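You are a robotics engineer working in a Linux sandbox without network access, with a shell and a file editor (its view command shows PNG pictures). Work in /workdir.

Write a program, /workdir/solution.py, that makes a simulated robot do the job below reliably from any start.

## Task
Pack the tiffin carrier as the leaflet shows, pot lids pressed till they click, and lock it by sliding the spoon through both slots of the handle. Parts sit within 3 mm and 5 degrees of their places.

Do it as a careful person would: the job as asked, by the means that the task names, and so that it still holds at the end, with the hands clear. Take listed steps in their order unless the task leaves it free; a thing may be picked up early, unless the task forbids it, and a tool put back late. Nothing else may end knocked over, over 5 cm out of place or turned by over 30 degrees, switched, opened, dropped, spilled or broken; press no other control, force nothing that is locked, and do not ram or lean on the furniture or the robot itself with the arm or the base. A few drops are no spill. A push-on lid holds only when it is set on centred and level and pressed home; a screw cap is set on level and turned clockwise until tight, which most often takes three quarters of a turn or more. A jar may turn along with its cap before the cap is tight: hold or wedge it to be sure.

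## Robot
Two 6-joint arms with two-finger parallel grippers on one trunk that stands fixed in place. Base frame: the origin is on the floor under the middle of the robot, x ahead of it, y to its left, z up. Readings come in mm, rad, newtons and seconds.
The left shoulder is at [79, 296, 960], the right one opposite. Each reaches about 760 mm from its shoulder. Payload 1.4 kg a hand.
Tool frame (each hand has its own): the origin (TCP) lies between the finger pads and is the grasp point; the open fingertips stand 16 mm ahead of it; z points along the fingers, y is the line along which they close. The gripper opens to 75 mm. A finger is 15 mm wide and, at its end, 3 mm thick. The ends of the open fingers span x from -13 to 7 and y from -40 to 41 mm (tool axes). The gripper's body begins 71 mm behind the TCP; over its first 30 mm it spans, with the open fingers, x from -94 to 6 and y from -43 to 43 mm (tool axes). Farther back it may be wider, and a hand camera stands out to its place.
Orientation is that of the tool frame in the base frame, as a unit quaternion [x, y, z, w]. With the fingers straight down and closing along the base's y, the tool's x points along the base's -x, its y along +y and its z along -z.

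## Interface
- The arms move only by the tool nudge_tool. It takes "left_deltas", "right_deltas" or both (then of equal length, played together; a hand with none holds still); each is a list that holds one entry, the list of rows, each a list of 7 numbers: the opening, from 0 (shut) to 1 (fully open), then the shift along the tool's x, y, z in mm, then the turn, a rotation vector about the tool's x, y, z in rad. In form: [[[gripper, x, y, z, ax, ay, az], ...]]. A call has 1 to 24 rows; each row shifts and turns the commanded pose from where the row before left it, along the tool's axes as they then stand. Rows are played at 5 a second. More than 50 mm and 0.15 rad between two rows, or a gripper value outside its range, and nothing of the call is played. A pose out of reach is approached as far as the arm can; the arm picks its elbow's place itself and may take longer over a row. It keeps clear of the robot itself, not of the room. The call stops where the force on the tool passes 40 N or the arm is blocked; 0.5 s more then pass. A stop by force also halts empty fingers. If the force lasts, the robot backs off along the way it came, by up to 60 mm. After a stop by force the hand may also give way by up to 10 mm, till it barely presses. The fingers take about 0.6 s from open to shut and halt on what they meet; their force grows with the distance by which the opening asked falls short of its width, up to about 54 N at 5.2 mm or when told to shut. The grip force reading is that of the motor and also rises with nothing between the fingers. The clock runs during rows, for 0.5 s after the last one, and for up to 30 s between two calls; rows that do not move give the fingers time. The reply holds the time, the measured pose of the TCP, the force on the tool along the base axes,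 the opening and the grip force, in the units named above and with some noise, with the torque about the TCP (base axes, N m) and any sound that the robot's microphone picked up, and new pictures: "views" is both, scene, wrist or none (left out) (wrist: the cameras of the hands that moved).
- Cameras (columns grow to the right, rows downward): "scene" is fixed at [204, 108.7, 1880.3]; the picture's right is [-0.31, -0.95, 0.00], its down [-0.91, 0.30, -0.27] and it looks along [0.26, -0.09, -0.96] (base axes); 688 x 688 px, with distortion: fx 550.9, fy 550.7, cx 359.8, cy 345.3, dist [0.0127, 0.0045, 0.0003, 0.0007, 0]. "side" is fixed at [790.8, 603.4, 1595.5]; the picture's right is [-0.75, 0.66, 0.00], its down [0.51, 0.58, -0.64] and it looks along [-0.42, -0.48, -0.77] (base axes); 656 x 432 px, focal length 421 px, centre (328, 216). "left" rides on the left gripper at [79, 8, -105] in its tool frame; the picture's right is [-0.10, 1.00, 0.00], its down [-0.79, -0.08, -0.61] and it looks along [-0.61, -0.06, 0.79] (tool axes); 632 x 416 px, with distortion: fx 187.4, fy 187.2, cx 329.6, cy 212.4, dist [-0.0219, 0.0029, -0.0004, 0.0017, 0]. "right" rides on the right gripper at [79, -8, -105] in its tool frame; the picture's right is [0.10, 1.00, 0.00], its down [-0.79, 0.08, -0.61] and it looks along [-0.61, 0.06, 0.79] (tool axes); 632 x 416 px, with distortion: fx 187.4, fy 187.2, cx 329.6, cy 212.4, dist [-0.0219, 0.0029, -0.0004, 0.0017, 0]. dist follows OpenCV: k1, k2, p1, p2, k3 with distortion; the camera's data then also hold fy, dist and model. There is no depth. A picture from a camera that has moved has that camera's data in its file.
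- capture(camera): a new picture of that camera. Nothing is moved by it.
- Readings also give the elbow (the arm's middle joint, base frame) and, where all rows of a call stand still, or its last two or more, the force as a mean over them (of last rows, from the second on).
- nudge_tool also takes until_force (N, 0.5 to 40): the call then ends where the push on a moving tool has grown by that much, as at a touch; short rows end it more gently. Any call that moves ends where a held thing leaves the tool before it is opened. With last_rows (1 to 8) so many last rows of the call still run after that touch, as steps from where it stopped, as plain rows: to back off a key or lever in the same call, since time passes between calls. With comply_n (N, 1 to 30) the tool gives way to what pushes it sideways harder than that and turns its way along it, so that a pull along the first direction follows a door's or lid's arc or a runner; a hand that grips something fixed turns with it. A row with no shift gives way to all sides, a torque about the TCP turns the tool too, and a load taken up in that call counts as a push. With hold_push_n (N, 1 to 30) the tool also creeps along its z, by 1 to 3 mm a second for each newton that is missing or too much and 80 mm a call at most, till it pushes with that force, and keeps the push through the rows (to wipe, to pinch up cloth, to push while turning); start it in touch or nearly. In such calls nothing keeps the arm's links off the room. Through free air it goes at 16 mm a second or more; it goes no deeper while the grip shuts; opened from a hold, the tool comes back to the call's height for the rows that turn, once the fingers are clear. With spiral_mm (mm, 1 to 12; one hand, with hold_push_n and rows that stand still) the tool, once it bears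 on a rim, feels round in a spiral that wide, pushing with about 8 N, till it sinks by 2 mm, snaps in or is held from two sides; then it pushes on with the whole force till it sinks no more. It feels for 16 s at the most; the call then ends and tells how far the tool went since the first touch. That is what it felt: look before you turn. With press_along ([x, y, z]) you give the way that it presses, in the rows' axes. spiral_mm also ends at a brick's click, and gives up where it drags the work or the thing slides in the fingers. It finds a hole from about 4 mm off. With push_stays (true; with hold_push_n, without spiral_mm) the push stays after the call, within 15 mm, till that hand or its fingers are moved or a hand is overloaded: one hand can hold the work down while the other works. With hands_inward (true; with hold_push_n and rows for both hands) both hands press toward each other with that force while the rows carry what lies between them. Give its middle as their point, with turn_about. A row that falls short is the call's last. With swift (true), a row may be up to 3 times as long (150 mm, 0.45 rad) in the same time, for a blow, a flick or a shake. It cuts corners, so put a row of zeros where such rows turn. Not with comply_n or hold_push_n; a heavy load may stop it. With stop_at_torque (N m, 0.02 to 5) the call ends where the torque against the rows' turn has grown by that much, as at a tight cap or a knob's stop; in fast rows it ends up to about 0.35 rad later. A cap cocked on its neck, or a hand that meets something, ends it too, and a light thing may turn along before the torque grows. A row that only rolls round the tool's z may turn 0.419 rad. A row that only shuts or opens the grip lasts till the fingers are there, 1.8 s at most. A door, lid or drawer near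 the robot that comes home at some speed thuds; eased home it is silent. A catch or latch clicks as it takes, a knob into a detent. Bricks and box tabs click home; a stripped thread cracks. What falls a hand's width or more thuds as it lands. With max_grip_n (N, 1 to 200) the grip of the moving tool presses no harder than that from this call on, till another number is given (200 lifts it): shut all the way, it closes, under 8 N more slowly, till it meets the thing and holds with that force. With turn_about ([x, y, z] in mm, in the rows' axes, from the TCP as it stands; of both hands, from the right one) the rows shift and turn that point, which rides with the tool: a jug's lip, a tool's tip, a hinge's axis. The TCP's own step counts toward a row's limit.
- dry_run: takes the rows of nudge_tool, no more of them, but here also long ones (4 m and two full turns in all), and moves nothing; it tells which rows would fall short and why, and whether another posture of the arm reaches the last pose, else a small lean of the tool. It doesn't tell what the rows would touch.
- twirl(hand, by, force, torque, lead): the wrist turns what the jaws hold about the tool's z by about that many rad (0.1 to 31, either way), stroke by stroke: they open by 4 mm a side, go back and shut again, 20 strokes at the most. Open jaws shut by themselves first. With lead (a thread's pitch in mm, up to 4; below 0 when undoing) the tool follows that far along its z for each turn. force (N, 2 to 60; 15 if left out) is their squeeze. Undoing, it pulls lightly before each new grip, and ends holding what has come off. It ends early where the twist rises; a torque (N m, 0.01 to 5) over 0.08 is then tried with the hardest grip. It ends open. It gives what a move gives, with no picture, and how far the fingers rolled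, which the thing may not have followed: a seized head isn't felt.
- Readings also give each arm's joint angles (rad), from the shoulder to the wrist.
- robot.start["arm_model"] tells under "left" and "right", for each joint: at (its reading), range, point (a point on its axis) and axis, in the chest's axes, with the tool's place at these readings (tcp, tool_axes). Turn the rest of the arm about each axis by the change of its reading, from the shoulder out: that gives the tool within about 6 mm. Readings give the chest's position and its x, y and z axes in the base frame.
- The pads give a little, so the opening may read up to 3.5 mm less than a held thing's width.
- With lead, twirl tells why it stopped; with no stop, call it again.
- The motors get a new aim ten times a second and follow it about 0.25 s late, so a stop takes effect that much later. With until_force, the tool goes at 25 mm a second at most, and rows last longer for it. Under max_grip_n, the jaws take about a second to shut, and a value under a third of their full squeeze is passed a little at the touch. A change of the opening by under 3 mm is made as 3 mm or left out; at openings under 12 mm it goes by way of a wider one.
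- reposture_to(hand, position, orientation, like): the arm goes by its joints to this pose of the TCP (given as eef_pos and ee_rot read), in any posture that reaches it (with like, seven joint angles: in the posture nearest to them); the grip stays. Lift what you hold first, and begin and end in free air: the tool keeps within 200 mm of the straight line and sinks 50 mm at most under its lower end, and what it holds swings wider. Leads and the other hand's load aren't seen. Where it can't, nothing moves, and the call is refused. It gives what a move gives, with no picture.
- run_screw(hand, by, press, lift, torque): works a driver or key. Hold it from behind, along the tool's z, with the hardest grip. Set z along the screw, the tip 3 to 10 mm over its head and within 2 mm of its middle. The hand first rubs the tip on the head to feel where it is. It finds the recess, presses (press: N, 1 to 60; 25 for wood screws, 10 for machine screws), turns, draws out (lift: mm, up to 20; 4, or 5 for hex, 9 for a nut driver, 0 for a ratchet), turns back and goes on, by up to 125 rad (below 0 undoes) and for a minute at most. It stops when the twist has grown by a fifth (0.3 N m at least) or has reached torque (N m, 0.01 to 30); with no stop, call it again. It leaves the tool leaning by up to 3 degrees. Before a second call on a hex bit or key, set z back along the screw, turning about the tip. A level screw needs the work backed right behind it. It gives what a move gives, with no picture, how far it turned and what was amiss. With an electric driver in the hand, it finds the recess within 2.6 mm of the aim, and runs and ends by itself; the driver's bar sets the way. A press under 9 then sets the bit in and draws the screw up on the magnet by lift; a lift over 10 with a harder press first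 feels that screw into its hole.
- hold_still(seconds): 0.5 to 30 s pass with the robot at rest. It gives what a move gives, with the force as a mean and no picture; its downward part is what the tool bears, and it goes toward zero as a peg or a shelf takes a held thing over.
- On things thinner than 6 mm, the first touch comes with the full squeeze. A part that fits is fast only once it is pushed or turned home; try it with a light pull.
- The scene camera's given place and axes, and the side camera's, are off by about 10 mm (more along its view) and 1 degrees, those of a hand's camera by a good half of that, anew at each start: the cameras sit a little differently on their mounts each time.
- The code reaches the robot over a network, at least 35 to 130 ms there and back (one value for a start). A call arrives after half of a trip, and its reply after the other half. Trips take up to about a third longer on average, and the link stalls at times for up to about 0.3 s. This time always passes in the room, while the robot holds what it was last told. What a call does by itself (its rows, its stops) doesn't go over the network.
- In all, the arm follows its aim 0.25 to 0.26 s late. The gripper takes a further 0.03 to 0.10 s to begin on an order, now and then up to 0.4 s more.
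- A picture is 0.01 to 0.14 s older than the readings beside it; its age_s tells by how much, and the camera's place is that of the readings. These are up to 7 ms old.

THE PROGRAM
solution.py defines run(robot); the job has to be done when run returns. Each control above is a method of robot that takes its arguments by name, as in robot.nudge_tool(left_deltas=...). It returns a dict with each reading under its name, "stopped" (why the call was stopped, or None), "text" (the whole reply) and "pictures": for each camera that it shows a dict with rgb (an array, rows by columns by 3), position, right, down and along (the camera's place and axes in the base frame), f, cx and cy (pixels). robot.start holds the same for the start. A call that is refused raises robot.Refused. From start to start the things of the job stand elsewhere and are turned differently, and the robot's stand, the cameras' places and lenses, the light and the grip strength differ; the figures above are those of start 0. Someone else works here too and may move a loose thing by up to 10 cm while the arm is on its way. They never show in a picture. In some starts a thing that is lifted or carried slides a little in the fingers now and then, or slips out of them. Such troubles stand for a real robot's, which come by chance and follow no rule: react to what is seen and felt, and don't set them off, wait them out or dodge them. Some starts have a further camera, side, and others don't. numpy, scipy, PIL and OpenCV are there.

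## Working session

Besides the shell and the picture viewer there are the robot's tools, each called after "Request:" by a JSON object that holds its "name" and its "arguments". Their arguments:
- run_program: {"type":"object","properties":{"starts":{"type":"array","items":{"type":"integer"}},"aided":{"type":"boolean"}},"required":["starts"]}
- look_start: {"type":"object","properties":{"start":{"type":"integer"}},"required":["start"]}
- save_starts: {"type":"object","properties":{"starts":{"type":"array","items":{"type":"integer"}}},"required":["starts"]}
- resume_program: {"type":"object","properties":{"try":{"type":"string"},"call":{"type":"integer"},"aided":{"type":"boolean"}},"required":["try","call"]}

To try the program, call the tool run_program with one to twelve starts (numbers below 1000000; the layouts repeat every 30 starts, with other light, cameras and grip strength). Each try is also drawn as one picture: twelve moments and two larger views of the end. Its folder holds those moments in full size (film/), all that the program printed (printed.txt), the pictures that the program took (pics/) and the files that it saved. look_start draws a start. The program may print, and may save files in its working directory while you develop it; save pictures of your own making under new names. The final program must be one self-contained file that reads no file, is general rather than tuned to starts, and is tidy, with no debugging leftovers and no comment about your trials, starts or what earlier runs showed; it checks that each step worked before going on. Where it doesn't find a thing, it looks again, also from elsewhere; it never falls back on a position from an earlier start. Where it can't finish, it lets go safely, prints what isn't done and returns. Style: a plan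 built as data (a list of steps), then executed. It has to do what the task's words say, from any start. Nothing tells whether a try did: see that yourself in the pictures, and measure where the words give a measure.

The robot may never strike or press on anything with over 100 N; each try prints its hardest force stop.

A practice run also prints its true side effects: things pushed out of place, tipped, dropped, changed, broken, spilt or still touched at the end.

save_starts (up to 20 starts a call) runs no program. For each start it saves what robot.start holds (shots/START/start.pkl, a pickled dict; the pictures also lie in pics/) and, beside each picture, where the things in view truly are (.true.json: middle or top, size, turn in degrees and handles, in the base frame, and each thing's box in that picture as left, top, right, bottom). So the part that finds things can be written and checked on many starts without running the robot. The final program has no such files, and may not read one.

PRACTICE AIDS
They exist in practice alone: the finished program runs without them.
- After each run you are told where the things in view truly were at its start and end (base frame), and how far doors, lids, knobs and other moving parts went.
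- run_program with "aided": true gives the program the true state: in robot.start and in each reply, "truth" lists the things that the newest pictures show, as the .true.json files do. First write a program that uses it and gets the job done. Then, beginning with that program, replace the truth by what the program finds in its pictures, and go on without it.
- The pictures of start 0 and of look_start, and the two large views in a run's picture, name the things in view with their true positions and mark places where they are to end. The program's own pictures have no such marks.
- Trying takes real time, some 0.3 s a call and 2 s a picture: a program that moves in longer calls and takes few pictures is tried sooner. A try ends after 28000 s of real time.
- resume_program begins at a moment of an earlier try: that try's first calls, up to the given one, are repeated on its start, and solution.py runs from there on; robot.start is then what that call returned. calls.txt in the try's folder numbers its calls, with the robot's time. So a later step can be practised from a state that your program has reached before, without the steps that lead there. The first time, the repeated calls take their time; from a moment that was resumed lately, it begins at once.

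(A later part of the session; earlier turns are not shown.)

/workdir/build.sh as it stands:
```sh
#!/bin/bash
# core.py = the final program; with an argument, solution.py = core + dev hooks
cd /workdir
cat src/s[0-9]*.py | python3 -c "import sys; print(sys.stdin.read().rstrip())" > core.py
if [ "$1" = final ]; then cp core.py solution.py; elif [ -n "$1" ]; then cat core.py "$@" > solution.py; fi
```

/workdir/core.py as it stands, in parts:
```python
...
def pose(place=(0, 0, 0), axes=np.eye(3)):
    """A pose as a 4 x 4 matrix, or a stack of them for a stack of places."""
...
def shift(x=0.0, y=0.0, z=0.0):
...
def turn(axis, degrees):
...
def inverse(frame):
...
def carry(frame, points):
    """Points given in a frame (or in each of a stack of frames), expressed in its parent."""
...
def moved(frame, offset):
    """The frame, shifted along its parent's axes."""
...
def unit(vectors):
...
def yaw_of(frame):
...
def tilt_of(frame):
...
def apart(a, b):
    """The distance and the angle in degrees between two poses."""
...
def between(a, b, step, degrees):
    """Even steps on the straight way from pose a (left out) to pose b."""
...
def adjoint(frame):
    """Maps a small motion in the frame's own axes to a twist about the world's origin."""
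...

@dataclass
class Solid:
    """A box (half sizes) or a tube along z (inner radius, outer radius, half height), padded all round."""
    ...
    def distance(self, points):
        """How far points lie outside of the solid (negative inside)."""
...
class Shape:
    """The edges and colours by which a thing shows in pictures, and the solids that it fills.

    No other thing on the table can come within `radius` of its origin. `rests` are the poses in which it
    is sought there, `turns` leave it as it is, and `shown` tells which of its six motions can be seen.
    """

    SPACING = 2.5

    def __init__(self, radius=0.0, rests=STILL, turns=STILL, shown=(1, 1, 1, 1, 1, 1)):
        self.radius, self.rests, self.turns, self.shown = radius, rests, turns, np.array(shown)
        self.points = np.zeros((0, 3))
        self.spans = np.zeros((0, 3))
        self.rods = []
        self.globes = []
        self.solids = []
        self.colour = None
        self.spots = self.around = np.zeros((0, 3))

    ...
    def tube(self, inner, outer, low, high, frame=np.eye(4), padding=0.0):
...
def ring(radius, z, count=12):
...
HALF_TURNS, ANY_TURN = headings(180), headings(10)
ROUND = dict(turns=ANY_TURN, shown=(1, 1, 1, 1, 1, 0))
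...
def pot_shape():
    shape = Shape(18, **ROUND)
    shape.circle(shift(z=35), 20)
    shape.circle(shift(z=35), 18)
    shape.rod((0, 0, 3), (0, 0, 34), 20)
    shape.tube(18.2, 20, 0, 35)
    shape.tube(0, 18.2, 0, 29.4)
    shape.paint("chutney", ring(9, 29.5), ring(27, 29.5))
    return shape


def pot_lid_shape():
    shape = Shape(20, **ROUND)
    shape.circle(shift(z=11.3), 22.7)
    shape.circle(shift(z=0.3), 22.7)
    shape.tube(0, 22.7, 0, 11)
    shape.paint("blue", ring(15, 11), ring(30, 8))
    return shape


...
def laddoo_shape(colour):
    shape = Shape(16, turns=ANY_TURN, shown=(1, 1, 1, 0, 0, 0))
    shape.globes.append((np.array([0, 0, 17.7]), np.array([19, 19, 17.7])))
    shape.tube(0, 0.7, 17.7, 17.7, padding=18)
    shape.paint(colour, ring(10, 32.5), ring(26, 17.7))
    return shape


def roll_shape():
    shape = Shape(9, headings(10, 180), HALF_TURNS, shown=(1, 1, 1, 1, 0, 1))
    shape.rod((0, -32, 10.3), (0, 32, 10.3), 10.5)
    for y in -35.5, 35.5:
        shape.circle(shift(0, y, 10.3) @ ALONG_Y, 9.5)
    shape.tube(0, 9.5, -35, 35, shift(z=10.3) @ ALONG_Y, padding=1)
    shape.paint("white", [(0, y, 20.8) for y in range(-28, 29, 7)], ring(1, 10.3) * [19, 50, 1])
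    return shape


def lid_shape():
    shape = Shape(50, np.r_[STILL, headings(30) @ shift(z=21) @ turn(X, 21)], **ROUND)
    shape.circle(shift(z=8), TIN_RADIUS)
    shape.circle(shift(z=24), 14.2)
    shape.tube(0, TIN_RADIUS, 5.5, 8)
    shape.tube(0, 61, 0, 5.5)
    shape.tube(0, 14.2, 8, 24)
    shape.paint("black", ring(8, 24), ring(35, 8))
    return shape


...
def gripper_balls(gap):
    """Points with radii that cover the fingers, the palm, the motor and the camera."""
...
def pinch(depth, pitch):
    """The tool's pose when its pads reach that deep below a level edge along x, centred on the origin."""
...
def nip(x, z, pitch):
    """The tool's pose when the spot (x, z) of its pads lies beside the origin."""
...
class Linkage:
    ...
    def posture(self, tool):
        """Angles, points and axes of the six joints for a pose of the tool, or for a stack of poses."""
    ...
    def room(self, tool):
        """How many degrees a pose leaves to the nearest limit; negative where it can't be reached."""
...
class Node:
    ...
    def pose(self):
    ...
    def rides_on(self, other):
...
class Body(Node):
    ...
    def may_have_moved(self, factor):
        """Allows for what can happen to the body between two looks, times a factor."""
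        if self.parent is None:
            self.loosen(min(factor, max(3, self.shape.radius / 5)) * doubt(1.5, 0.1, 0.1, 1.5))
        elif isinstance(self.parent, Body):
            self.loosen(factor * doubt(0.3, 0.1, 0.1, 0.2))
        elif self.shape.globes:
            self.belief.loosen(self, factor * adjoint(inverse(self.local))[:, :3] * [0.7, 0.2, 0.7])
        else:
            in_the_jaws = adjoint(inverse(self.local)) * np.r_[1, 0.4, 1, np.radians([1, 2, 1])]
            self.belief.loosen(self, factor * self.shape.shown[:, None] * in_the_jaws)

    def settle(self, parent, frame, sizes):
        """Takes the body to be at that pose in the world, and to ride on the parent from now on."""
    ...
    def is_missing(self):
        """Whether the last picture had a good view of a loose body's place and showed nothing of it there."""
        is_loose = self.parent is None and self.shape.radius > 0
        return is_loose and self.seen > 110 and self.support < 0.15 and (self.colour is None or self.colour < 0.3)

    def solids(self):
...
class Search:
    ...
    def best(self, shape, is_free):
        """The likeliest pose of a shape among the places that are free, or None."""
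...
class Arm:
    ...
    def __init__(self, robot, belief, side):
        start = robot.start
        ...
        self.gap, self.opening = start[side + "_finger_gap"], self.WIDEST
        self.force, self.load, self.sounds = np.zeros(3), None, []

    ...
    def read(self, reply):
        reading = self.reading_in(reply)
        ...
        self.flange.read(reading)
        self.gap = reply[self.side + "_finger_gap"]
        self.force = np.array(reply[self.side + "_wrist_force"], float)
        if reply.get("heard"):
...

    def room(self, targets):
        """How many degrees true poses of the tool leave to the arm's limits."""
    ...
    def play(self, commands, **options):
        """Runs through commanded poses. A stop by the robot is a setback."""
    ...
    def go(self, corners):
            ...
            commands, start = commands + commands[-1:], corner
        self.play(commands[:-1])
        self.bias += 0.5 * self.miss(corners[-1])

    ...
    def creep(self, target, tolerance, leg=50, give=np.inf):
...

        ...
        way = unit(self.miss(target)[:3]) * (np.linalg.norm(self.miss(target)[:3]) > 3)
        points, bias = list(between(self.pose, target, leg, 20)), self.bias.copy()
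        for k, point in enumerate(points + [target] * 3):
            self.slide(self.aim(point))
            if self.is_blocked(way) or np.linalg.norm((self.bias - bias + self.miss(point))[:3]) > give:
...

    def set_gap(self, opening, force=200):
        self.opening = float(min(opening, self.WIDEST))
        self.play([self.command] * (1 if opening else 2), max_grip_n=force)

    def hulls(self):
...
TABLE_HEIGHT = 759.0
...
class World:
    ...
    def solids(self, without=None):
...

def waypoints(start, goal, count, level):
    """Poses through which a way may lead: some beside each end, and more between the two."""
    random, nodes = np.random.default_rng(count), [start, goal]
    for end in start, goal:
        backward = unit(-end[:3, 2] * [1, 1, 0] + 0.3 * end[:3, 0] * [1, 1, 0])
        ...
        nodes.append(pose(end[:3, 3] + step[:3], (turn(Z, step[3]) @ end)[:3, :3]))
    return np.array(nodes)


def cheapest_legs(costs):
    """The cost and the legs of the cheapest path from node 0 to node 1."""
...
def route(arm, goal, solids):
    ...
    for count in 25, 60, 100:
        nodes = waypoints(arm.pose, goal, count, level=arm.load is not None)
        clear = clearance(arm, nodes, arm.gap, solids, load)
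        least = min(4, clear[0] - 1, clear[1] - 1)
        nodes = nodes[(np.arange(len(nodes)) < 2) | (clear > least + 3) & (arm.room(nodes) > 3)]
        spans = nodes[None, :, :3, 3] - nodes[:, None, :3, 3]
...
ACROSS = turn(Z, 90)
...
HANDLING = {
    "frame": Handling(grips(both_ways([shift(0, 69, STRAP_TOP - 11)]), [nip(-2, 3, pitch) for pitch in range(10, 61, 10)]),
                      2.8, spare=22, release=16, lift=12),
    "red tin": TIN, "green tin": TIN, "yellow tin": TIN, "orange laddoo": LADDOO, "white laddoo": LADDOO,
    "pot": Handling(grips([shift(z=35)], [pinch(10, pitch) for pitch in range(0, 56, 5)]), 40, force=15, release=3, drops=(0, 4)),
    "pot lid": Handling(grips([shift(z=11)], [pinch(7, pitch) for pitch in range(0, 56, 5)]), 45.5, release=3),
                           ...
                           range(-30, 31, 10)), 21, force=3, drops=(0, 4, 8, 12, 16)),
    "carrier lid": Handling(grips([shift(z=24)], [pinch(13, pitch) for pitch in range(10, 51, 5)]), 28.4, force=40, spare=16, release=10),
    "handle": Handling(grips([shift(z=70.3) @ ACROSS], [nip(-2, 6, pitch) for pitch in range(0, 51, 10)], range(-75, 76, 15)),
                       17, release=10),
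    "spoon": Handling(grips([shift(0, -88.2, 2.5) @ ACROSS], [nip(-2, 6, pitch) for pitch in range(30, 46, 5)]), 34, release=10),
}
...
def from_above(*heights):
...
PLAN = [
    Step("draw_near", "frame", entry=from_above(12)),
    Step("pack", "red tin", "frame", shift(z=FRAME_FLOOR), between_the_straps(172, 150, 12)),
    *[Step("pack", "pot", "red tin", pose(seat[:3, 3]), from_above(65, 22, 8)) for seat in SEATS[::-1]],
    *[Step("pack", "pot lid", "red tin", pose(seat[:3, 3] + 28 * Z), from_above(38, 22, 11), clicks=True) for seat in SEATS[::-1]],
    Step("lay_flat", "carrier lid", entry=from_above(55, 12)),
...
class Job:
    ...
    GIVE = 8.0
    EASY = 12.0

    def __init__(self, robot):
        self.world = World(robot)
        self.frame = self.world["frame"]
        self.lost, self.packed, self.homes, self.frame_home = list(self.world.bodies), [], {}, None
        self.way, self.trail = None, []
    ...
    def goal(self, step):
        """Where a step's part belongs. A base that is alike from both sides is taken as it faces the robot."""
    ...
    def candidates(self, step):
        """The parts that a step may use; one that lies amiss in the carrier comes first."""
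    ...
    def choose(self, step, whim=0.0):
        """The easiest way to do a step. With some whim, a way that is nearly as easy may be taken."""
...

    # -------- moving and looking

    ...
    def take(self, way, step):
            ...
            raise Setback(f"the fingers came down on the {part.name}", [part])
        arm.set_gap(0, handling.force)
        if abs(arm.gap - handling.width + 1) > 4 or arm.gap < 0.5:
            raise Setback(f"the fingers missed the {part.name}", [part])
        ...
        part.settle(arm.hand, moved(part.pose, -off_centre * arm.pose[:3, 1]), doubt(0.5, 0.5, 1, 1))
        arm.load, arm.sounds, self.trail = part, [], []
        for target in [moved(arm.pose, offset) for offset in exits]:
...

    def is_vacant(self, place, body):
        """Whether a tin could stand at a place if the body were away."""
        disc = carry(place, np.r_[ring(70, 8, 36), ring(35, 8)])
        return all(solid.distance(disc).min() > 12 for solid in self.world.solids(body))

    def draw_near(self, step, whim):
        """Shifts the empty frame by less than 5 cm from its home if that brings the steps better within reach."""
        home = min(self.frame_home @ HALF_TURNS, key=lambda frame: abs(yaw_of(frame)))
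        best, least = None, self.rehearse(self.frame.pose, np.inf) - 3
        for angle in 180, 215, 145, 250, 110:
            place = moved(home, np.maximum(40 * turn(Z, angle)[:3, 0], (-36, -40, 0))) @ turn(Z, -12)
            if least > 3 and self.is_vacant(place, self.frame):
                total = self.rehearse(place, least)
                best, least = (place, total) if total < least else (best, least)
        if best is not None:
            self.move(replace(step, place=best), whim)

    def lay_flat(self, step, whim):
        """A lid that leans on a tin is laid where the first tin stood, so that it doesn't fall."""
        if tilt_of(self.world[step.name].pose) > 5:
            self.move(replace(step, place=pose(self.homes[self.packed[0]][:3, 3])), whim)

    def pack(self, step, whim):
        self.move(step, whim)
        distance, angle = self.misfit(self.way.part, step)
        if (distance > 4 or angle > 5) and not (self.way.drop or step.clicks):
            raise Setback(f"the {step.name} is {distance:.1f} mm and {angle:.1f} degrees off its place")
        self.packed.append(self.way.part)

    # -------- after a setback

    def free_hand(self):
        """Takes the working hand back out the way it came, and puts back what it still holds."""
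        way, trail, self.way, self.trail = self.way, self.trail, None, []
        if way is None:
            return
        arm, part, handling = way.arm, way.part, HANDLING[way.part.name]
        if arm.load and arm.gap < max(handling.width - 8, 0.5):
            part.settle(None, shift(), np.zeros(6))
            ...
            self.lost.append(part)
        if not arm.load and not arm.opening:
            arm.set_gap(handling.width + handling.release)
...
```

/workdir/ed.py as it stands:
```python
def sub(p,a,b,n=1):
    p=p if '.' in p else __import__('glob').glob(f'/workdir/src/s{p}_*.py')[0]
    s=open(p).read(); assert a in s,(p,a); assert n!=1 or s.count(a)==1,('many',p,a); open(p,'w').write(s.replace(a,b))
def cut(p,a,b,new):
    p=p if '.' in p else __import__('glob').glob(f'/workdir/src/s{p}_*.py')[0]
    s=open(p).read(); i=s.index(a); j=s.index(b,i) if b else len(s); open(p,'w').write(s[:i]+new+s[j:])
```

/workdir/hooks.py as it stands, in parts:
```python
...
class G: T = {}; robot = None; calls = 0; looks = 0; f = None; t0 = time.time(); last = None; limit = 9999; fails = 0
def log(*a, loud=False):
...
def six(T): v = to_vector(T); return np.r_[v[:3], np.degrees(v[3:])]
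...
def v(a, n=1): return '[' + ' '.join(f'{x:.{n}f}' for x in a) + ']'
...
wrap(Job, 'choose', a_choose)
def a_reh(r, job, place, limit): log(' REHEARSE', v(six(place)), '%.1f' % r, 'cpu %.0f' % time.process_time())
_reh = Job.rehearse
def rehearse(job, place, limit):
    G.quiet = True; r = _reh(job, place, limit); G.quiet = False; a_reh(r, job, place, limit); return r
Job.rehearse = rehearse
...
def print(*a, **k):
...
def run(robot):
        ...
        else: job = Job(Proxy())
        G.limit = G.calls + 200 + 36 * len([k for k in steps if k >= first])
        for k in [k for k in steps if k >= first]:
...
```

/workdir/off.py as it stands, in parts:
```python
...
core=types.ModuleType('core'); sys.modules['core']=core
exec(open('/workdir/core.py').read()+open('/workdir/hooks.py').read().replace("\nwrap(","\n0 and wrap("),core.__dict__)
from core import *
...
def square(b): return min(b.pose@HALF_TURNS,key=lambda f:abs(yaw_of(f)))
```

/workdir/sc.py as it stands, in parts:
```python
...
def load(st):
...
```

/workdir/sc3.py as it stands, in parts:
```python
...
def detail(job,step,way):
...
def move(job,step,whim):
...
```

```bash
cd /workdir && python3 lg.py 024_start9 12 12 | cut -c1-170 | tail -19; python3 lg.py 024_start9 18 18 | cut -c1-170 | tail -19;  python3 lg.py 024_start13 16 16 | cut -c1-170 | tail -22
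```

```text
c479 r4 [633.2 -311.6 836.5] lag [1.1 1.4 3.1] 0.2 F [-0 -0 -2] g37.7 T[639 -317 829 y0 t0]
c480 r16 [426.7 29.2 910.9] lag [2.2 1.6 0] 0.8 F [-2 -4 -2] g37.7 T[434 22 905 y-13 t2]
c481 r4 [478.6 9.9 910.2] lag [2.4 3.4 0.6] 0.6 F [2 2 -1] g37.7 T[485 3 904 y-14 t2]
c482 r4 [531.4 -7.1 909.4] lag [3.0 3.9 -0.3] 0.2 F [-3 -2 -2] g37.7 T[537 -13 903 y-14 t1]
LOOK 124 c483 r h[-0.2 0.2 -0.8] fg0.52  | frame 688 s0.33 d[1.3 -1.5 -0.1 0.1 0 0.4] | orange laddoo 96 s0.54 d[0 0.1 -0.3 0 0 0]
c484 r1 [533.6 -7.9 906.5] lag [2.0 2.8 1.9] 0.5 F [3 3 0] g37.7 T[540 -14 899 y-14 t1]
c485 r1 [533.5 -7.8 908.4] lag [1.6 2.3 1.4] 0.3 F [-1 0 -0] g37.7 T[539 -14 901 y-14 t1]
c486 r3 [531.3 -8.7 878.3] lag [3.0 2.1 1.5] 0.5 F [2 2 -0] g37.1 T[537 -14 871 y-13 t0]
c487 r1 [531.4 -9.2 878.8] lag [3.6 2.4 1.2] 0.4 F [-1 -1 -1] g37.1 T[537 -15 872 y-14 t1]
c488 r1 [531.9 -8.8 878.4] lag [3.8 2.1 1.3] 0.3 F [-5 -4 -0] g37.1 T[538 -15 872 y-14 t1]
LOOK 125 c489 r h[0.1 0.4 -0.5] fg0.54  | orange laddoo 45 s0.55 d[0 0 0.1 0 0 0]
c490 r1 [532.2 -9.5 867.2] lag [3.5 1.6 1.3] 0.5 F [-2 -2 -0] g37.1 T[538 -15 861 y-13 t1]
c491 r1 [533.0 -10.6 868.6] lag [2.7 2.7 -0.1] 1.0 F [2 2 1] g42.2
c492 r3 [534.3 -5.3 897.1] lag [3.6 2.4 2.1] 0.4 F [-4 -4 -1] g42.2
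LOOK 126 c493 r h[-0.8 -0.6 0] fg0.57  | frame 605 s0.34 d[-4.7 0.4 -0.1 0 0.1 1.9]
LOOK 127 c493 r h[-0.1 -0.2 0.4] fg0.57
MISFIT orange laddoo [0.9 0] [-0.1 0.9 0 -0.2 0.2 20]
FRAME [553.2 19.6 758.6 0.4 0.7 -29.4] | orange laddoo [1.6 35.7 57.5 -0.6 0.9 68.6] T[573 44 835 y40 t1] | orange laddoo [-1.3 -35.1 58.7 -1.1 0.6 18.7] T[534 -23 837 y-
TRUE orange laddoo [1.2 -42.0 -5.0] yaw -71 tilt 39 basetilt 1 est [-0.1 0.9 0 -0.2 0.2 20] goal [0 -35.0 3.4]
c638 r4 [497.4 -383.9 830.6] lag [0.6 3.6 1.7] 0.4 F [1 0 -2] g19.0 T[496 -391 820 y-90 t5]
c640 r31 [576.5 -1.9 951.2] lag [3.8 3.7 1.2] 0.3 F [-6 -1 -1] g19.0 T[580 -4 941 y61 t4]
LOOK 168 c641 r h[0 -0.2 -0.1] fg0.44  | roll 62 s0.31 d[0.4 -0.6 -0.7 -1.5 0 -0.5]
c642 r1 [578.0 -1.5 949.1] lag [3.9 2.9 4.1] 0.7 F [3 1 1] g19.0 T[581 -2 938 y62 t4]
c643 r1 [579.8 -1.6 952.5] lag [3.3 2.6 2.9] 0.5 F [-1 -1 -0] g19.0 T[583 -2 942 y62 t4]
c644 r3 [580.3 -1.6 917.8] lag [2.3 2.0 0.5] 0.6 F [-3 -1 -0] g19.0 T[583 -2 907 y62 t4]
c645 r1 [579.3 -2.0 913.5] lag [2.7 1.8 3.1] 0.6 F [2 1 -0] g19.0 T[582 -2 902 y62 t4]
LOOK 169 c646 r h[0.3 0.6 0] fg0.54  | roll 4 s00 d[-0.1 0.3 0 0 0 0]
LOOK 170 c646 r h[0 0.1 0] fg0.54  | roll 4 s00 d[0 -0.3 0.1 0 0 0]
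c647 r2 [577.6 -5.3 899.7] lag [4.5 3.9 2.5] 0.6 F [5 2 1] g19.0 T[581 -6 889 y62 t4]
c648 r1 [580.2 -3.3 901.4] lag [3.0 3.2 0.5] 0.4 F [-6 -3 -1] g19.0 T[584 -4 892 y62 t4]
c649 r1 [579.9 -3.5 900.4] lag [2.6 3.4 0.2] 0.4 F [-0 0 0] g19.0 T[584 -5 891 y62 t4]
c650 r1 [579.8 -2.8 900.1] lag [2.7 2.7 0.5] 0.5 F [-2 -2 -1] g24.8
c651 r3 [575.7 0.3 926.6] lag [2.8 2.5 3.6] 0.5 F [1 1 -0] g24.8
LOOK 171 c652 r h[0.3 -0.7 0.5] fg0.54  | frame 442 s0.32 d[-1.0 1.3 0 0 -0.1 0.1]
LOOK 172 c652 r h[0.1 -0.1 0] fg0.54
MISFIT roll [1.3 0.2] [0.8 0.4 1.0 0.2 -0.1 0]
FRAME [552.7 17.9 758.7 -0.2 -0.1 -28.6] | roll [0.7 -0.6 109.1 -0.4 0.7 0.4] T[553 12 878 y62 t1] | roll [35.0 1.0 109.1 -0.3 0.7 0.5] T[587 -5 878 y61 t1]
TRUE roll [38.9 0.5 36.0] yaw 1 tilt 1 basetilt 1 est [0.8 0.4 1.0 0.2 -0.1 0] goal [34.0 0 3.4]
c427 r1 [396.0 -489.4 836.5] lag [-0.2 -1.6 -0.5] 0.2 F [-1 -0 -0] g33.3
LOOK 96 c428 r h[0.1 0.1 0] fg0.43  | roll 187 s0.43 d[0.2 0.5 0 0 0 0]
c429 r2 [394.7 -490.2 810.9] lag [1.0 -1.2 -2.7] 0.2 F [0 -0 1] g33.3
c430 r3 [394.3 -491.7 781.0] lag [1.5 -0.4 -2.4] 0.4 F [1 0 1] g33.3
c431 r1 [395.5 -491.2 780] lag [0.9 -0.2 -1.7] 0.5 F [-1 0 1] g33.3
c432 r2 [395.1 -490.6 779.4] lag [1.3 -0.8 -1.1] 0.3 F [-0 1 0] g18.3
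c433 r4 [394.9 -489.1 832.5] lag [1.1 -1.9 0] 0.4 F [0 -0 -1] g18.3 T[392 -489 822 y-90 t0]
c435 r35 [520.3 -57.0 952.5] lag [1.5 -0.4 -0.1] 0.5 F [6 2 0] g18.3 T[520 -71 940 y79 t4]
LOOK 97 c436 r h[0.1 0.9 0.5] fg0.47  | roll 112 s0.19 d[0.1 -0.1 -0.5 0 0.1 0]
LOOK 98 c436 r h[0 0 0.1] fg0.47  | roll 112 s0.21 d[0 1.9 -1.4 2.7 0.1 0]
c437 r1 [521.6 -57.6 955.2] lag [0.2 -1.1 -0.8] 0.3 F [-5 -2 -1] g18.3 T[523 -74 945 y78 t2]
c438 r3 [519.5 -58.8 915.5] lag [1.5 -0.6 1.7] 0.5 F [6 1 1] g18.3 T[521 -75 904 y78 t1]
c439 r1 [520 -58.8 917.5] lag [1.4 -0.1 1.3] 0.4 F [5 2 0] g18.3 T[522 -75 906 y78 t1]
LOOK 99 c440 r h[0.2 -0.8 0.1] fg0.54  | frame 628 s0.25 d[0.8 -1.5 -0.1 0 0 0.4] | roll 83 s0.25 d[0.5 2.1 -2.9 -0.7 0 0.1]
LOOK 100 c440 r h[0.1 -0.1 0] fg0.54  | roll 81 s0.23 d[0.5 -0.9 -0.8 -6.3 0.2 0.5]
c441 r2 [517.8 -61.6 906.0] lag [1.4 0.2 1.1] 0.6 F [4 2 -1] g18.3 T[519 -75 894 y78 t8]
c442 r1 [518.4 -61.3 905.7] lag [0.7 -0.1 1.4] 0.4 F [2 0 0] g25.2
c443 r3 [520 -60.5 938.2] lag [-0.7 -0.6 -1.5] 0.2 F [-3 -1 -1] g25.2
LOOK 101 c444 r h[-0.7 0.3 -0.5] fg0.49  | frame 506 s0.29 d[-0.7 1.2 -0.1 -0.1 0 -0.2] | roll 52 s0.44 d[1.1 0 0 0 0 -0.1]
MISFIT roll [1.3 0.5] [1.1 -0.6 0.2 -0.4 -0.3 -0.1]
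FRAME [551.3 -71.2 758.9 0 -0.2 168.8] | yellow tin [-0.9 -0.3 105.5 0.9 0 0.4]  | roll [32.0 0.4 109.1 -0.4 2.1 -179.7] T[521 -73 878 y76 t1]
TRUE roll [-33.3 -2.6 36.0] yaw -1 tilt 1 basetilt 1 est [1.1 -0.6 0.2 -0.4 -0.3 -0.1] goal [-34.0 0 3.4]
```

```bash
cd /workdir && export OMP_NUM_THREADS=1; cat sc.py; (python3 sc4.py 0 1 3 4 5 > v/a.txt &  python3 sc4.py 8 13 18 22 29 > v/b.txt; wait); cat v/a.txt v/b.txt | grep -v '(-33, 23)\|(-33, -23) 0'
```

```text
# feasibility scan: sc.py dx,dy,yaw starts
from off import *
class Fake:
    def __init__(s,L): s.start=L[0][2]
def load(st):
    L=pickle.load(open(f'runs/008_start{st}/log.pkl','rb')); job=Job(Fake(L)); w=job.world
    w.belief,w.bodies,w.scene,A=pickle.load(open(f'v/w{st}.pkl','rb')); job.frame=w['frame']
    for a,n in zip(w.arms,A): a.flange,a.hand,a.camera,a.fingers=n; a.belief=w.belief
    for a in w.arms: a.flange.read(a.flange.reading_for(a.parking()))
    return job,w
if __name__=='__main__':
  for st in map(int,sys.argv[2:]):
    job,w=load(st); dx,dy,yw=map(float,sys.argv[1].split(',')); F=job.frame; F.local=moved(F.local,(dx,dy,0))@turn(Z,yw); out=''
    for step in PLAN:
        parts=[b for b in w.bodies if b.name==step.name and b.parent is None]
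        try: way=job.choose(step,parts); part=way.part; out+=f' {step.name[:2]}{way.arm.side[0].upper()}{way.cost-.5*way.drop:.0f}'+(f'/{way.drop}' if way.drop else '')
        except Setback as e: part=parts[0]; out+=f' {step.name[:2]}--'
        part.settle(w[step.base],job.goal(step),np.zeros(6))
    print(f'{st:2}',out,flush=True)
START 0 [523 108]
  (0, 0) 0 | 5l:12 6r:15 7l:76 16l:70 17r:28 18r:31 21-:99   || 5l:12 6r:15 16l:70 17r:28 18r:31 21-:99
  (-36, 0) -12 | 5l:9 6r:13 17r:9 18l:16   || 5l:9 6r:13 17r:9 18l:16
  (-33, -23) -12 | 5l:9 6r:13 17r:10 18r:12   || 5l:9 6r:13 17r:10 18r:12
  (-40, 0) 0 | 5l:9 6r:13 16r:10 17r:10 18l:16   || 5l:9 6r:13 16r:10 17r:10 18l:16
START 1 [569 -35]
  (0, 0) 0 | 1l:10 4r:22 5l:55 6r:13 7r:34 16r:32 17r:24 18r:36 21-:99   || 1l:10 5l:55 6r:13 16r:32 17r:24 18r:36 21-:99
  (-36, 0) -12 | 5r:9 6r:13   || 5r:9 6r:13
  (-33, -23) -12 | 6r:13   || 6r:13
  (-40, 0) 0 | 5r:9 6r:13 18r:14 21-:99   || 5r:9 6r:13 18r:14 21-:99
START 3 [606 59]
  (0, 0) 0 | 4r:76 5l:15 6r:16 7r:78 16r:99 17r:31 18-:99 21-:99   || 5l:15 6r:16 16r:99 17r:31 18-:99 21-:99
  (-36, 0) -12 | 3r:10 4r:76 5l:13 6r:15 7r:76 10r:10 16r:29 17r:14 18r:30   || 5l:13 6r:15 16r:29 17r:14 18r:30
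  (-33, -23) -12 | 4r:35 5l:14 6r:14 7r:37 16r:11 17r:11 18r:29   || 5l:14 6r:14 16r:11 17r:11 18r:29
  (-40, 0) 0 | 4r:50 5l:13 6r:15 7r:38 16r:69 17r:27 18r:32 21-:99   || 5l:13 6r:15 16r:69 17r:27 18r:32 21-:99
START 4 [541 -87]
  (0, 0) 0 | 18r:9 21-:99   || 18r:9 21-:99
  (-36, 0) -12 |    || 
  (-33, -23) -12 |    || 
  (-40, 0) 0 | 21-:99   || 21-:99
START 5 [531 -36]
  (0, 0) 0 | 5l:15 6r:13 18r:26 21-:99   || 5l:15 6r:13 18r:26 21-:99
  (-36, 0) -12 | 6r:13   || 6r:13
  (-33, -23) -12 | 6r:13   || 6r:13
  (-40, 0) 0 | 21-:99   || 21-:99
START 8 [534 48]
  (0, 0) 0 | 4r:18 5l:13 6r:13 7r:10 17r:9 18r:28   || 5l:13 6r:13 17r:9 18r:28
  (-36, 0) -12 | 6r:13   || 6r:13
  (-33, -23) -12 | 6r:13   || 6r:13
  (-40, 0) 0 | 6r:13   || 6r:13
START 13 [582 -93]
  (0, 0) 0 | 2l:10 5r:76 6r:13 16r:22 17r:12 18r:36 21-:99   || 2l:10 5r:76 6r:13 16r:22 17r:12 18r:36 21-:99
  (-36, 0) -12 | 1l:28 6r:13   || 1l:28 6r:13
  (-33, -23) -12 | 1l:14 6r:10 21-:99   || 1l:14 6r:10 21-:99
  (-40, 0) 0 | 1l:45 6r:9 18r:10 21-:99   || 1l:45 6r:9 18r:10 21-:99
START 18 [475 -58]
  (0, 0) 0 | 21-:99   || 21-:99
  (-36, 0) -12 | 6r:13   || 6r:13
  (-33, -23) -12 | 6r:13   || 6r:13
  (-40, 0) 0 |    || 
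START 22 [473 32]
  (0, 0) 0 | 5l:10 6r:13 18r:10   || 5l:10 6r:13 18r:10
  (-36, 0) -12 | 6l:10   || 6l:10
  (-33, -23) -12 | 6l:10   || 6l:10
  (-40, 0) 0 | 6l:10 20l:11   || 6l:10 20l:11
START 29 [605 -5]
  (0, 0) 0 | 4r:65 5l:16 6r:15 7r:13 16r:81 17r:27 18r:36 21-:99   || 5l:16 6r:15 16r:81 17r:27 18r:36 21-:99
  (-36, 0) -12 | 5l:16 6r:13 18r:13   || 5l:16 6r:13 18r:13
  (-33, -23) -12 | 2l:10 5l:20 6r:13 18r:11   || 5l:16 6r:13 18r:11
  (-40, 0) 0 | 5l:20 6r:13 17r:9 18r:32 21-:99   || 5l:16 6r:13 17r:9 18r:32 21-:99
```

```bash
cd /workdir && export OMP_NUM_THREADS=1; cat > t.py <<'E'
from sc3 import *
step=PLAN[-1]
for st in 0,1,3,4,5,13,18,29:
    job,w=load(st); home=square(job.frame); arm=w.arms[1]; print('START',st,v(home[:2,3],0),v(np.degrees(arm.linkage.limits.ravel()),0) if st==0 else '')
    for d in (0,0),(-36,0):
        out=''
        for a in 0,-6,-12,-18:
            job.frame.local=moved(home,np.r_[d,0])@turn(Z,a); best=None
            for pitch in 20,25,30,35,40,45,50:
                g=shift(0,-88.2,2.5)@ACROSS@nip(-2,6,pitch); T=np.array([job.goal(step)@shift(0,-y,0)@g for y in (200,100,0)]); r=arm.room(T)
                if best is None or r.min()>best[0].min(): best=r,pitch,T
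            r,pitch,T=best; ang,pts,_=arm.linkage.posture(T[r.argmin()]); 
            out+=f' | {a}: p{pitch} {v(r,0)}'+(f' q{v(np.degrees(ang),0)}' if a==0 else '')
        print(' ',d,out)
E
python3 t.py
```

```text
START 0 [523 108] [-148 173 -178 28 -12 161 -74 102 -88 88 -118 118]
  (0, 0)  | 0: p50 [6 15 10] q[-0 -40 34 98 50 -92] | -6: p50 [24 28 23] | -12: p45 [32 36 27] | -18: p45 [34 40 36]
  (-36, 0)  | 0: p45 [15 28 20] q[1 -52 53 89 45 -89] | -6: p45 [28 34 32] | -12: p40 [36 41 34] | -18: p40 [39 45 42]
START 1 [569 -35] 
  (0, 0)  | 0: p20 [-20 -16 -21] q[16 -25 0 109 19 -72] | -6: p20 [-14 -10 -14] | -12: p35 [5 15 7] | -18: p40 [18 29 23]
  (-36, 0)  | 0: p20 [-16 -5 -8] q[-7 -36 18 110 20 -96] | -6: p20 [3 8 2] | -12: p25 [12 18 14] | -18: p35 [20 30 33]
START 3 [606 59] 
  (0, 0)  | 0: p40 [-23 -18 -22] q[-3 -22 0 115 40 -95] | -6: p50 [-9 5 0] | -12: p50 [17 24 13] | -18: p50 [26 31 26]
  (-36, 0)  | 0: p30 [-16 -9 -14] q[0 -24 0 115 30 -91] | -6: p40 [6 15 6] | -12: p50 [21 28 30] | -18: p45 [31 36 34]
START 4 [541 -87] 
  (0, 0)  | 0: p20 [-19 -9 -1] q[-13 -25 0 121 19 -106] | -6: p20 [-6 4 7] | -12: p20 [5 11 13] | -18: p20 [13 18 18]
  (-36, 0)  | 0: p20 [-8 4 10] q[-14 -33 12 116 19 -107] | -6: p20 [3 11 15] | -12: p20 [10 16 19] | -18: p20 [16 21 23]
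START 5 [531 -36] 
  (0, 0)  | 0: p20 [-19 -8 -10] q[-7 -36 18 111 20 -97] | -6: p20 [1 5 1] | -12: p25 [10 15 13] | -18: p35 [18 28 32]
  (-36, 0)  | 0: p20 [-2 5 7] q[-8 -51 44 99 20 -97] | -6: p20 [7 12 12] | -12: p20 [14 18 17] | -18: p30 [20 28 32]
START 13 [582 -93] 
  (0, 0)  | 0: p20 [-27 -19 -19] q[-12 -24 0 119 19 -103] | -6: p20 [-16 -12 -12] | -12: p25 [-3 4 -1] | -18: p30 [9 17 12]
  (-36, 0)  | 0: p20 [-18 -15 -11] q[-13 -26 0 120 19 -104] | -6: p20 [-5 3 4] | -12: p20 [7 12 11] | -18: p20 [14 18 17]
START 18 [475 -58] 
  (0, 0)  | 0: p20 [4 11 14] q[-11 -54 49 99 19 -102] | -6: p20 [11 17 18] | -12: p20 [17 22 23] | -18: p25 [21 28 31]
  (-36, 0)  | 0: p20 [9 15 19] q[-12 -63 63 94 19 -103] | -6: p20 [14 20 23] | -12: p20 [18 24 27] | -18: p20 [22 28 30]
START 29 [605 -5] 
  (0, 0)  | 0: p25 [-24 -20 -25] q[16 -23 0 106 24 -74] | -6: p30 [-14 -7 -13] | -12: p40 [7 15 7] | -18: p50 [22 26 30]
  (-36, 0)  | 0: p20 [-15 -11 -12] q[-3 -25 0 117 20 -95] | -6: p30 [1 10 3] | -12: p35 [13 23 18] | -18: p45 [24 31 35]
```

```bash
cd /workdir && cp -r src src_old3 && cat > e.py <<'E'
from ed import *
# stiff in-hand prior
sub('1','''    is sought there, `turns` leave it as it is, and `shown` tells which of its six motions can be seen.
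    """''','''    is sought there, `turns` leave it as it is, and `shown` tells which of its six motions can be seen.
    `slack` tells how readily it shifts between the fingers.
    """''')
sub('1','''shown=(1, 1, 1, 1, 1, 1)):
        self.radius, self.rests, self.turns, self.shown = radius, rests, turns, np.array(shown)''','''shown=(1, 1, 1, 1, 1, 1), slack=1.0):
        self.radius, self.rests, self.turns, self.shown, self.slack = radius, rests, turns, np.array(shown), slack''')
sub('2','Shape(18, **ROUND)','Shape(18, slack=0.2, **ROUND)')
sub('2','Shape(20, **ROUND)','Shape(20, slack=0.15, **ROUND)')
sub('2','shown=(1, 1, 1, 0, 0, 0))','shown=(1, 1, 1, 0, 0, 0), slack=0.3)')
sub('2','shown=(1, 1, 1, 1, 0, 1))','shown=(1, 1, 1, 1, 0, 1), slack=0.15)')
sub('5','''factor * adjoint(inverse(self.local))[:, :3] * [0.7, 0.2, 0.7])''','''factor * self.shape.slack * adjoint(inverse(self.local))[:, :3] * [0.7, 0.2, 0.7])''')
sub('5','''factor * self.shape.shown[:, None] * in_the_jaws)''','''factor * self.shape.slack * self.shape.shown[:, None] * in_the_jaws)''')
sub('5','''        is_loose = self.parent is None and self.shape.radius > 0
        return is_loose and self.seen > 110 and self.support < 0.15 and (self.colour is None or self.colour < 0.3)''','''        in_view = self.parent is None and self.shape.radius > 0 and self.seen > max(110, 4 * self.shape.radius)
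        return in_view and self.support < 0.15 and (self.colour is None or self.colour < 0.3)''')
# dome
sub('2','''    shape.tube(0, 14.2, 8, 24)''','''    shape.tube(0, 30, 8, 12.5)
    shape.tube(0, 14.2, 8, 24)''')
sub('9','pinch(13, pitch)','pinch(8, pitch)')
sub('9','for pitch in range(30, 46, 5)]), 34','for pitch in range(20, 51, 5)]), 34')
# grip
sub('7','''        self.force, self.load, self.sounds = np.zeros(3), None, []''','''        self.force, self.squeeze, self.load, self.sounds, self.passed = np.zeros(3), 0.0, None, [], []''')
sub('7','''        self.gap = reply[self.side + "_finger_gap"]
''','''        self.gap, self.squeeze = reply[self.side + "_finger_gap"], reply[self.side + "_finger_force"]
''')
sub('7','''    def set_gap(self, opening, force=200):
        self.opening = float(min(opening, self.WIDEST))
        self.play([self.command] * (1 if opening else 2), max_grip_n=force)
''','''    def open_to(self, gap):
        self.opening = float(min(gap, self.WIDEST))
        self.play([self.command], max_grip_n=200)

    def grip(self, width, force):
        """Shuts the fingers on a thing. For a light grip, they stop 3 mm short of its width at the latest."""
        self.opening = width - 3.0 if force < 20 else 0.0
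        self.play([self.command] * 2, max_grip_n=force)

    def holds(self, width):
        return self.squeeze > 1 and self.gap > 0.5 and abs(self.gap - width + 1) < 4
''')
sub('9','''        arm.set_gap(0, handling.force)
        if abs(arm.gap - handling.width + 1) > 4 or arm.gap < 0.5:''','''        arm.grip(handling.width, handling.force)
        if not arm.holds(handling.width):''')
sub('9','if arm.load and arm.gap < max(handling.width - 8, 0.5):','if arm.load and not arm.holds(handling.width):')
sub('9','if not arm.load and not arm.opening:','if not arm.load and arm.opening < handling.width:')
sub('9','set_gap','open_to',0)
# passed poses
sub('7','''        self.play(commands[:-1])
''','''        self.passed += corners
        self.play(commands[:-1])
''')
sub('7','''        points, bias = list(between(self.pose, target, leg, 20)), self.bias.copy()
''','''        points, bias = list(between(self.pose, target, leg, 20)), self.bias.copy()
        self.passed.append(target)
''')
sub('9','arm.load, arm.sounds, self.trail = part, [], []','arm.load, arm.sounds, arm.passed, self.trail = part, [], [], []')
sub('8','''def waypoints(start, goal, count, level):
    """Poses through which a way may lead: some beside each end, and more between the two."""
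    random, nodes = np.random.default_rng(count), [start, goal]
''','''def waypoints(start, goal, passed, count, level):
    """Poses through which a way may lead: those that the hand has passed, some beside each end, and more between."""
    random, nodes = np.random.default_rng(count), [start, goal]
    for frame in passed[:-40:-1]:
        if all(sum(apart(frame, node)) > 8 for node in nodes):
            nodes.append(frame)
    known = len(nodes)
''')
sub('8','''    return np.array(nodes)


def cheapest''','''    return np.array(nodes), np.arange(len(nodes)) < known


def cheapest''')
sub('8','''        nodes = waypoints(arm.pose, goal, count, level=arm.load is not None)
''','''        nodes, known = waypoints(arm.pose, goal, arm.passed, count, level=arm.load is not None)
''')
sub('8','nodes = nodes[(np.arange(len(nodes)) < 2) | (clear','nodes = nodes[known | (clear')
# handle out of the way
sub('9','''@dataclass
class Step:''','''@dataclass(eq=False)
class Step:''')
sub('9','''    *[Step("pack", "pot", "red''','''    Step("clear_away", "handle", entry=from_above(55, 12)),
    *[Step("pack", "pot", "red''')
sub('9','''self.lost, self.packed, self.homes, self.frame_home = list(self.world.bodies), [], {}, None''','''self.lost, self.packed, self.homes, self.frame_home = list(self.world.bodies), [], {}, None''')
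cut('9','    def rehearse(','    # -------- moving and looking','''    def rehearse(self, step, place, limit=np.inf):
        """By how much the later steps would be harder than easy if a step left its part at a place. Gives up at a limit."""
        world, packed = self.world, list(self.packed)
        before = [(body, body.parent, body.local) for body in world.bodies]
        spare_place, world[step.name].local, total = self.spare_place(), place, 0.0
        for later in PLAN[PLAN.index(step) + 1:]:
            if later.action == "clear_away":
                world[later.name].local = spare_place
            elif later.action == "pack" and total < limit:
                try:
                    way = self.choose(later)
                    part, cost = way.part, way.cost - 0.4 * way.drop
                except Setback:
                    part, cost = self.candidates(later)[0], 100.0
                total += max(0.0, cost - self.EASY)
                part.parent = world[later.base]
                part.local = inverse(part.parent.pose) @ self.goal(later)
                self.packed.append(part)
        for body, parent, local in before:
            body.parent, body.local = parent, local
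        self.packed = packed
        return total

    def spare_place(self):
        """The place on the table that the first tin leaves free."""
        tin = self.world["red tin"]
        return pose(self.homes.get(tin, tin.pose)[:3, 3])

''')
cut('9','    def is_vacant(','    def pack(','''    def is_vacant(self, place, body):
        """Whether a tin could stand at a place if the body were away."""
        disc = carry(place, np.r_[ring(70, 8, 36), ring(35, 8)])
        return all(solid.distance(disc).min() > 12 for solid in self.world.solids(body))

    def move_if_easier(self, step, places, whim):
        """Moves a part to the best of some places if the later steps are then clearly easier."""
        part = self.world[step.name]
        best, least = None, self.rehearse(step, part.pose) - self.WORTH_A_MOVE
        for place in places:
            if least > 3 - self.WORTH_A_MOVE * (best is None) and self.is_vacant(place, part):
                total = self.rehearse(step, place, least)
                best, least = (place, total) if total < least else (best, least)
        if best is not None:
            self.move(replace(step, place=best), whim)

    def draw_near(self, step, whim):
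        """Brings the empty frame better within reach, by less than 5 cm from where it was found."""
        home = min(self.frame_home @ HALF_TURNS, key=lambda frame: abs(yaw_of(frame)))
        shifts = [np.maximum(38 * turn(Z, angle)[:3, 0], (-35, -38, 0)) for angle in (180, 215, 145, 250, 110)]
        self.move_if_easier(step, [moved(home, offset) @ turn(Z, -15) for offset in shifts], whim)

    def clear_away(self, step, whim):
        """Takes the handle from in front of the frame if it would hinder the hands there."""
        self.move_if_easier(step, [self.spare_place()], whim)

    def lay_flat(self, step, whim):
        """A lid that leans on a tin is laid down beside it, so that it doesn't fall when the tin is lifted."""
        lid = self.world[step.name]
        if tilt_of(lid.pose) > 5:
            downhill, below = unit(lid.pose[:3, 2] * [1, 1, 0]), pose((*lid.pose[:2, 3], TABLE_HEIGHT))
            places = [moved(below, far * turn(Z, angle)[:3, :3] @ downhill) for far in (35, 50) for angle in (0, 30, -30, 60, -60)]
            place = next((place for place in places if self.is_vacant(place, lid)), self.spare_place())
            self.move(replace(step, place=place), whim)

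''')
sub('9','''            if least > 3 - self.WORTH_A_MOVE * (best is None) and self''','''            if least > (0 if best is None else 3) and self''')
sub('9','''    EASY = 12.0
''','''    EASY = 12.0
    WORTH_A_MOVE = 8.0
''')
sub('hooks.py','''def a_reh(r, job, place, limit): log(' REHEARSE', v(six(place))''','''def a_reh(r, job, place, limit): log(' REHEARSE', v(six(place))''')
sub('hooks.py','''def rehearse(job, place, limit):
    G.quiet = True; r = _reh(job, place, limit)''','''def rehearse(job, step, place, limit=np.inf):
    G.quiet = True; r = _reh(job, step, place, limit)''')
sub('hooks.py','G.calls + 200 + 36 * len','G.calls + 150 + 27 * len')
E
PYTHONPATH=. python3 e.py && ./build.sh && export OMP_NUM_THREADS=1 && (python3 sc3.py 0 1 3 4 5 > v/a.txt 2>&1 &  python3 sc3.py 8 13 18 22 29 > v/b.txt 2>&1; wait); cat v/a.txt v/b.txt | cut -c1-150
```

```text
START 0 [523 108]
 REHEARSE [522.7 108.1 759.1 0.1 0.2 0.9] 110.0 cpu 6
 REHEARSE [487.7 108.1 759.1 0.1 0.2 -14.1] 6.4 cpu 13
 REHEARSE [491.6 86.4 759.1 0.1 0.2 -14.1] 1.0 cpu 20
   frame l c1 d0 h1 p60 r0 r59 c11 > h-14 p60 r0 r73 c25.0 [25] [21]
 REHEARSE [399.1 106.9 759.0 0.0 0.0 0.7] 1.0 cpu 28
   carrier l c5 d0 h-51 p36 r16 r53 c3 > h-50 p50 r0 r34 c18.7 [5, 15] [25]
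START 1 [569 -35]
 REHEARSE [569.0 -34.8 759.1 0.0 0.2 -1.3] 190.9 cpu 44
 REHEARSE [534.0 -34.8 759.1 0.0 0.2 -16.3] 0.9 cpu 48
   frame r c1 d0 h-1 p60 r0 r56 c11 > h-16 p60 r-0 r38 c25.0 [25] [25]
 REHEARSE [446.3 -33.6 759.1 0.0 0.0 -0.7] 0.9 cpu 53
START 3 [606 59]
 REHEARSE [606.4 59.0 759.2 0.2 -0.1 1.1] 290.8 cpu 65
 REHEARSE [571.4 59.0 759.2 0.2 -0.0 -13.9] 43.6 cpu 69
 REHEARSE [575.3 37.2 759.2 0.2 -0.0 -13.9] 21.5 cpu 72
 REHEARSE [575.3 80.8 759.2 0.2 -0.0 -13.9] 74.2 cpu 75
 REHEARSE [593.4 23.3 759.2 0.2 -0.0 -13.9] 26.4 cpu 77
 REHEARSE [593.4 94.7 759.2 0.2 -0.0 -13.9] 33.9 cpu 79
   frame l c1 d0 h1 p60 r0 r56 c11 > h-14 p60 r0 r66 c25.0 [25] [21]
 REHEARSE [482.5 57.2 759.1 0.0 0.0 0.8] 125.0 cpu 82
 REHEARSE [487.1 402.0 759.0 0.0 0.0 0.0] 21.5 cpu 85
   handle l c2 d0 h-89 p-0 r60 r37 c6 > h-90 p0 r60 r21 c21.5 [12, 25] [21, 25, 14]
   pot lid l c14 d0 h-40 p35 r-0 r18 c6 > h-84 p35 r0 r13 c0.2 [17, 21, 25] [10, 5]
   carrier l c5 d0 h2 p53 r20 r55 c3 > h-0 p45 r0 r72 c12.8 [25] [24]
   roll r c33 d8 h-89 p40 r-20 r24 c-4 > h76 p40 r-20 r19 c3.0 [15, 25] [25, 17]
START 4 [541 -87]
 REHEARSE [541.0 -86.9 759.1 0.0 0.1 2.0] 88.0 cpu 101
 REHEARSE [506.0 -86.9 759.1 -0.0 0.1 -13.0] 0.0 cpu 107
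   frame r c1 d0 h2 p50 r0 r62 c11 > h-13 p50 r-0 r46 c25.0 [25] [25]
 REHEARSE [418.1 -86.8 759.1 -0.0 0.0 0.4] 0.0 cpu 114
START 5 [531 -36]
 REHEARSE [531.4 -36.4 759.2 -0.1 0.1 -1.0] 107.4 cpu 133
 REHEARSE [496.4 -36.4 759.2 -0.1 0.1 -16.0] 1.0 cpu 138
   frame l c1 d0 h-1 p60 r-0 r44 c11 > h-16 p60 r-0 r58 c25.0 [25, 25, 25] [25]
 REHEARSE [407.8 -34.8 759.1 -0.1 -0.0 -0.9] 1.0 cpu 143
START 8 [534 48]
 REHEARSE [534.5 47.5 759.1 0.1 0.2 0.1] 18.8 cpu 5
 REHEARSE [499.5 47.5 759.1 0.1 0.2 -14.9] 0.9 cpu 10
   frame l c1 d0 h0 p60 r0 r50 c11 > h-15 p60 r0 r66 c25.0 [25] [25]
 REHEARSE [411.3 45.4 759.0 -0.0 0.0 0.5] 1.9 cpu 16
START 13 [582 -93]
 REHEARSE [582.1 -92.5 759.1 -0.1 -0.0 -0.1] 191.6 cpu 28
 REHEARSE [547.1 -92.5 759.1 -0.1 -0.0 -15.1] 19.7 cpu 33
 REHEARSE [550.9 -114.3 759.1 -0.1 -0.0 -15.1] 1.0 cpu 36
   frame r c1 d0 h-0 p60 r-0 r60 c11 > h-15 p60 r-0 r44 c25.0 [25] [21]
 REHEARSE [457.5 -93.8 759.2 -0.0 0.0 0.6] 1.0 cpu 41
   carrier l c5 d0 h-32 p42 r21 r57 c3 > h-50 p50 r0 r51 c18.7 [25] [25]
START 18 [475 -58]
 REHEARSE [474.9 -57.9 759.0 -0.2 0.0 -0.1] 0.0 cpu 56
 REHEARSE [350.4 -57.9 759.1 -0.0 0.0 0.2] 0.0 cpu 63
   carrier l c5 d0 h-53 p37 r17 r68 c3 > h-50 p50 r0 r49 c18.7 [25] [25]
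START 22 [473 32]
 REHEARSE [472.7 31.6 759.0 0.1 0.2 -0.0] 0.9 cpu 83
 REHEARSE [349.7 31.1 759.1 -0.1 -0.0 -0.1] 0.9 cpu 91
START 29 [605 -5]
 REHEARSE [604.6 -4.6 759.1 0.0 0.0 1.0] 205.1 cpu 105
 REHEARSE [569.6 -4.6 759.1 0.0 0.0 -14.0] 5.4 cpu 109
 REHEARSE [573.5 -26.4 759.1 0.0 0.0 -14.0] 5.3 cpu 113
 REHEARSE [573.5 17.1 759.1 0.0 0.0 -14.0] 5.4 cpu 114
 REHEARSE [591.6 -40.4 759.1 0.0 0.0 -14.0] 6.5 cpu 116
 REHEARSE [591.6 31.1 759.1 0.0 0.0 -14.0] 7.7 cpu 117
   frame r c1 d0 h1 p60 r0 r55 c11 > h-14 p60 r0 r40 c25.0 [25, 25] [20]
 REHEARSE [481.2 -0.9 759.1 0.1 0.0 -0.5] 5.3 cpu 121
   pot lid l c16 d0 h-50 p40 r-0 r13 c6 > h-74 p40 r-0 r21 c0.2 [25, 25, 25] [18, 13, 10]
```

```bash
cd /workdir && export OMP_NUM_THREADS=1; cat > why.py <<'E'
from sc3 import *
def why(w,arm,T,gap,without=None):
    own=gripper_balls(gap); P=carry(T,own[:,:3]); r=own[:,3]; out=[((P[:,2]-r-759).min(),'table',own[(P[:,2]-r).argmin()])]
    for b in w.bodies:
        if not b.rides_on(without):
            d=np.min([s.distance(P) for s in b.solids()],0)-r; out.append((d.min(),b.name,own[d.argmin()]))
    return ' | '.join(f'{n} {d:.1f} {v(p,0)}' for d,n,p in sorted(out,key=lambda o:o[0])[:3])
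def upto(st,place,k,away=False):
    job,w=load(st); job.frame.local=moved(square(job.frame),(*place[:2],0))@turn(Z,place[2]); job.homes={}
    if away: w['handle'].local=job.spare_place()
    for step in PLAN[:k]:
        if step.action=='pack':
            try: p=job.choose(step).part
            except Setback: p=job.candidates(step)[0]
            p.settle(w[step.base],job.goal(step),np.zeros(6)); job.packed.append(p)
    return job,w
def show(job,k):
    step=PLAN[k]; way=job.choose(step); H=HANDLING[step.name]; print(detail(job,step,way)); w=job.world
    print('   pick',why(w,way.arm,way.origin@way.grip,H.width+H.spare))
    print('   put ',why(w,way.arm,moved(job.goal(step)@way.put_turn@way.grip,(way.drop-4*step.clicks)*Z),H.width+H.release,way.part))
E
cat > t.py <<'E'
from why import *
job,w=upto(3,(-31,-22,-15),19,True); show(job,19)
for st,k in (29,6),(29,7),(5,7),(3,6):
    job,w=upto(st,(-35,0,-15),k,st==3); show(job,k)
E
python3 t.py
```

```text
roll r c33 d8 h-89 p40 r-20 r24 c-4 > h76 p40 r-20 r19 c3.0
   pick table -2.8 [6 18 16 1] | roll 6.0 [2 18 12 2] | spoon 98.4 [90 0 -113 27]
   put  frame 3.0 [10 0 -120 7] | yellow tin 3.6 [6 14 16 1] | roll 6.4 [5 15 0 3]
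pot lid l c16 d0 h-50 p40 r-0 r13 c6 > h-74 p40 r-0 r28 c0.2
   pick table 3.3 [6 30 16 1] | pot lid 6.1 [2 -30 12 2] | spoon 7.4 [90 0 -113 27]
   put  red tin -0.6 [-14 -27 4 2] | pot 4.3 [2 -26 12 2] | yellow tin 8.5 [90 0 -113 27]
pot lid r c13 d0 h-20 p35 r-0 r67 c6 > h56 p35 r0 r27 c0.2
   pick table 3.1 [6 30 16 1] | pot lid 6.1 [2 30 12 2] | pot lid 13.3 [5 32 0 3]
   put  red tin -0.1 [-14 27 4 2] | handle 3.6 [90 0 -113 27] | pot 4.3 [2 26 12 2]
pot lid r c13 d0 h40 p35 r-0 r58 c6 > h54 p35 r0 r52 c0.2
   pick table 3.2 [6 30 16 1] | pot lid 6.1 [2 -30 12 2] | divider 48.5 [-24 -32 -8 3]
   put  red tin -0.1 [-14 27 4 2] | handle 0.7 [90 0 -113 27] | pot 4.3 [2 26 12 2]
pot lid l c14 d0 h-40 p35 r-0 r18 c6 > h-84 p35 r0 r18 c0.2
   pick table 3.2 [6 30 16 1] | pot lid 6.1 [2 -30 12 2] | spoon 16.8 [90 0 -113 27]
   put  red tin -0.2 [-14 -27 4 2] | pot 4.3 [2 26 12 2] | frame 4.3 [-83 -7 -75 14]
```

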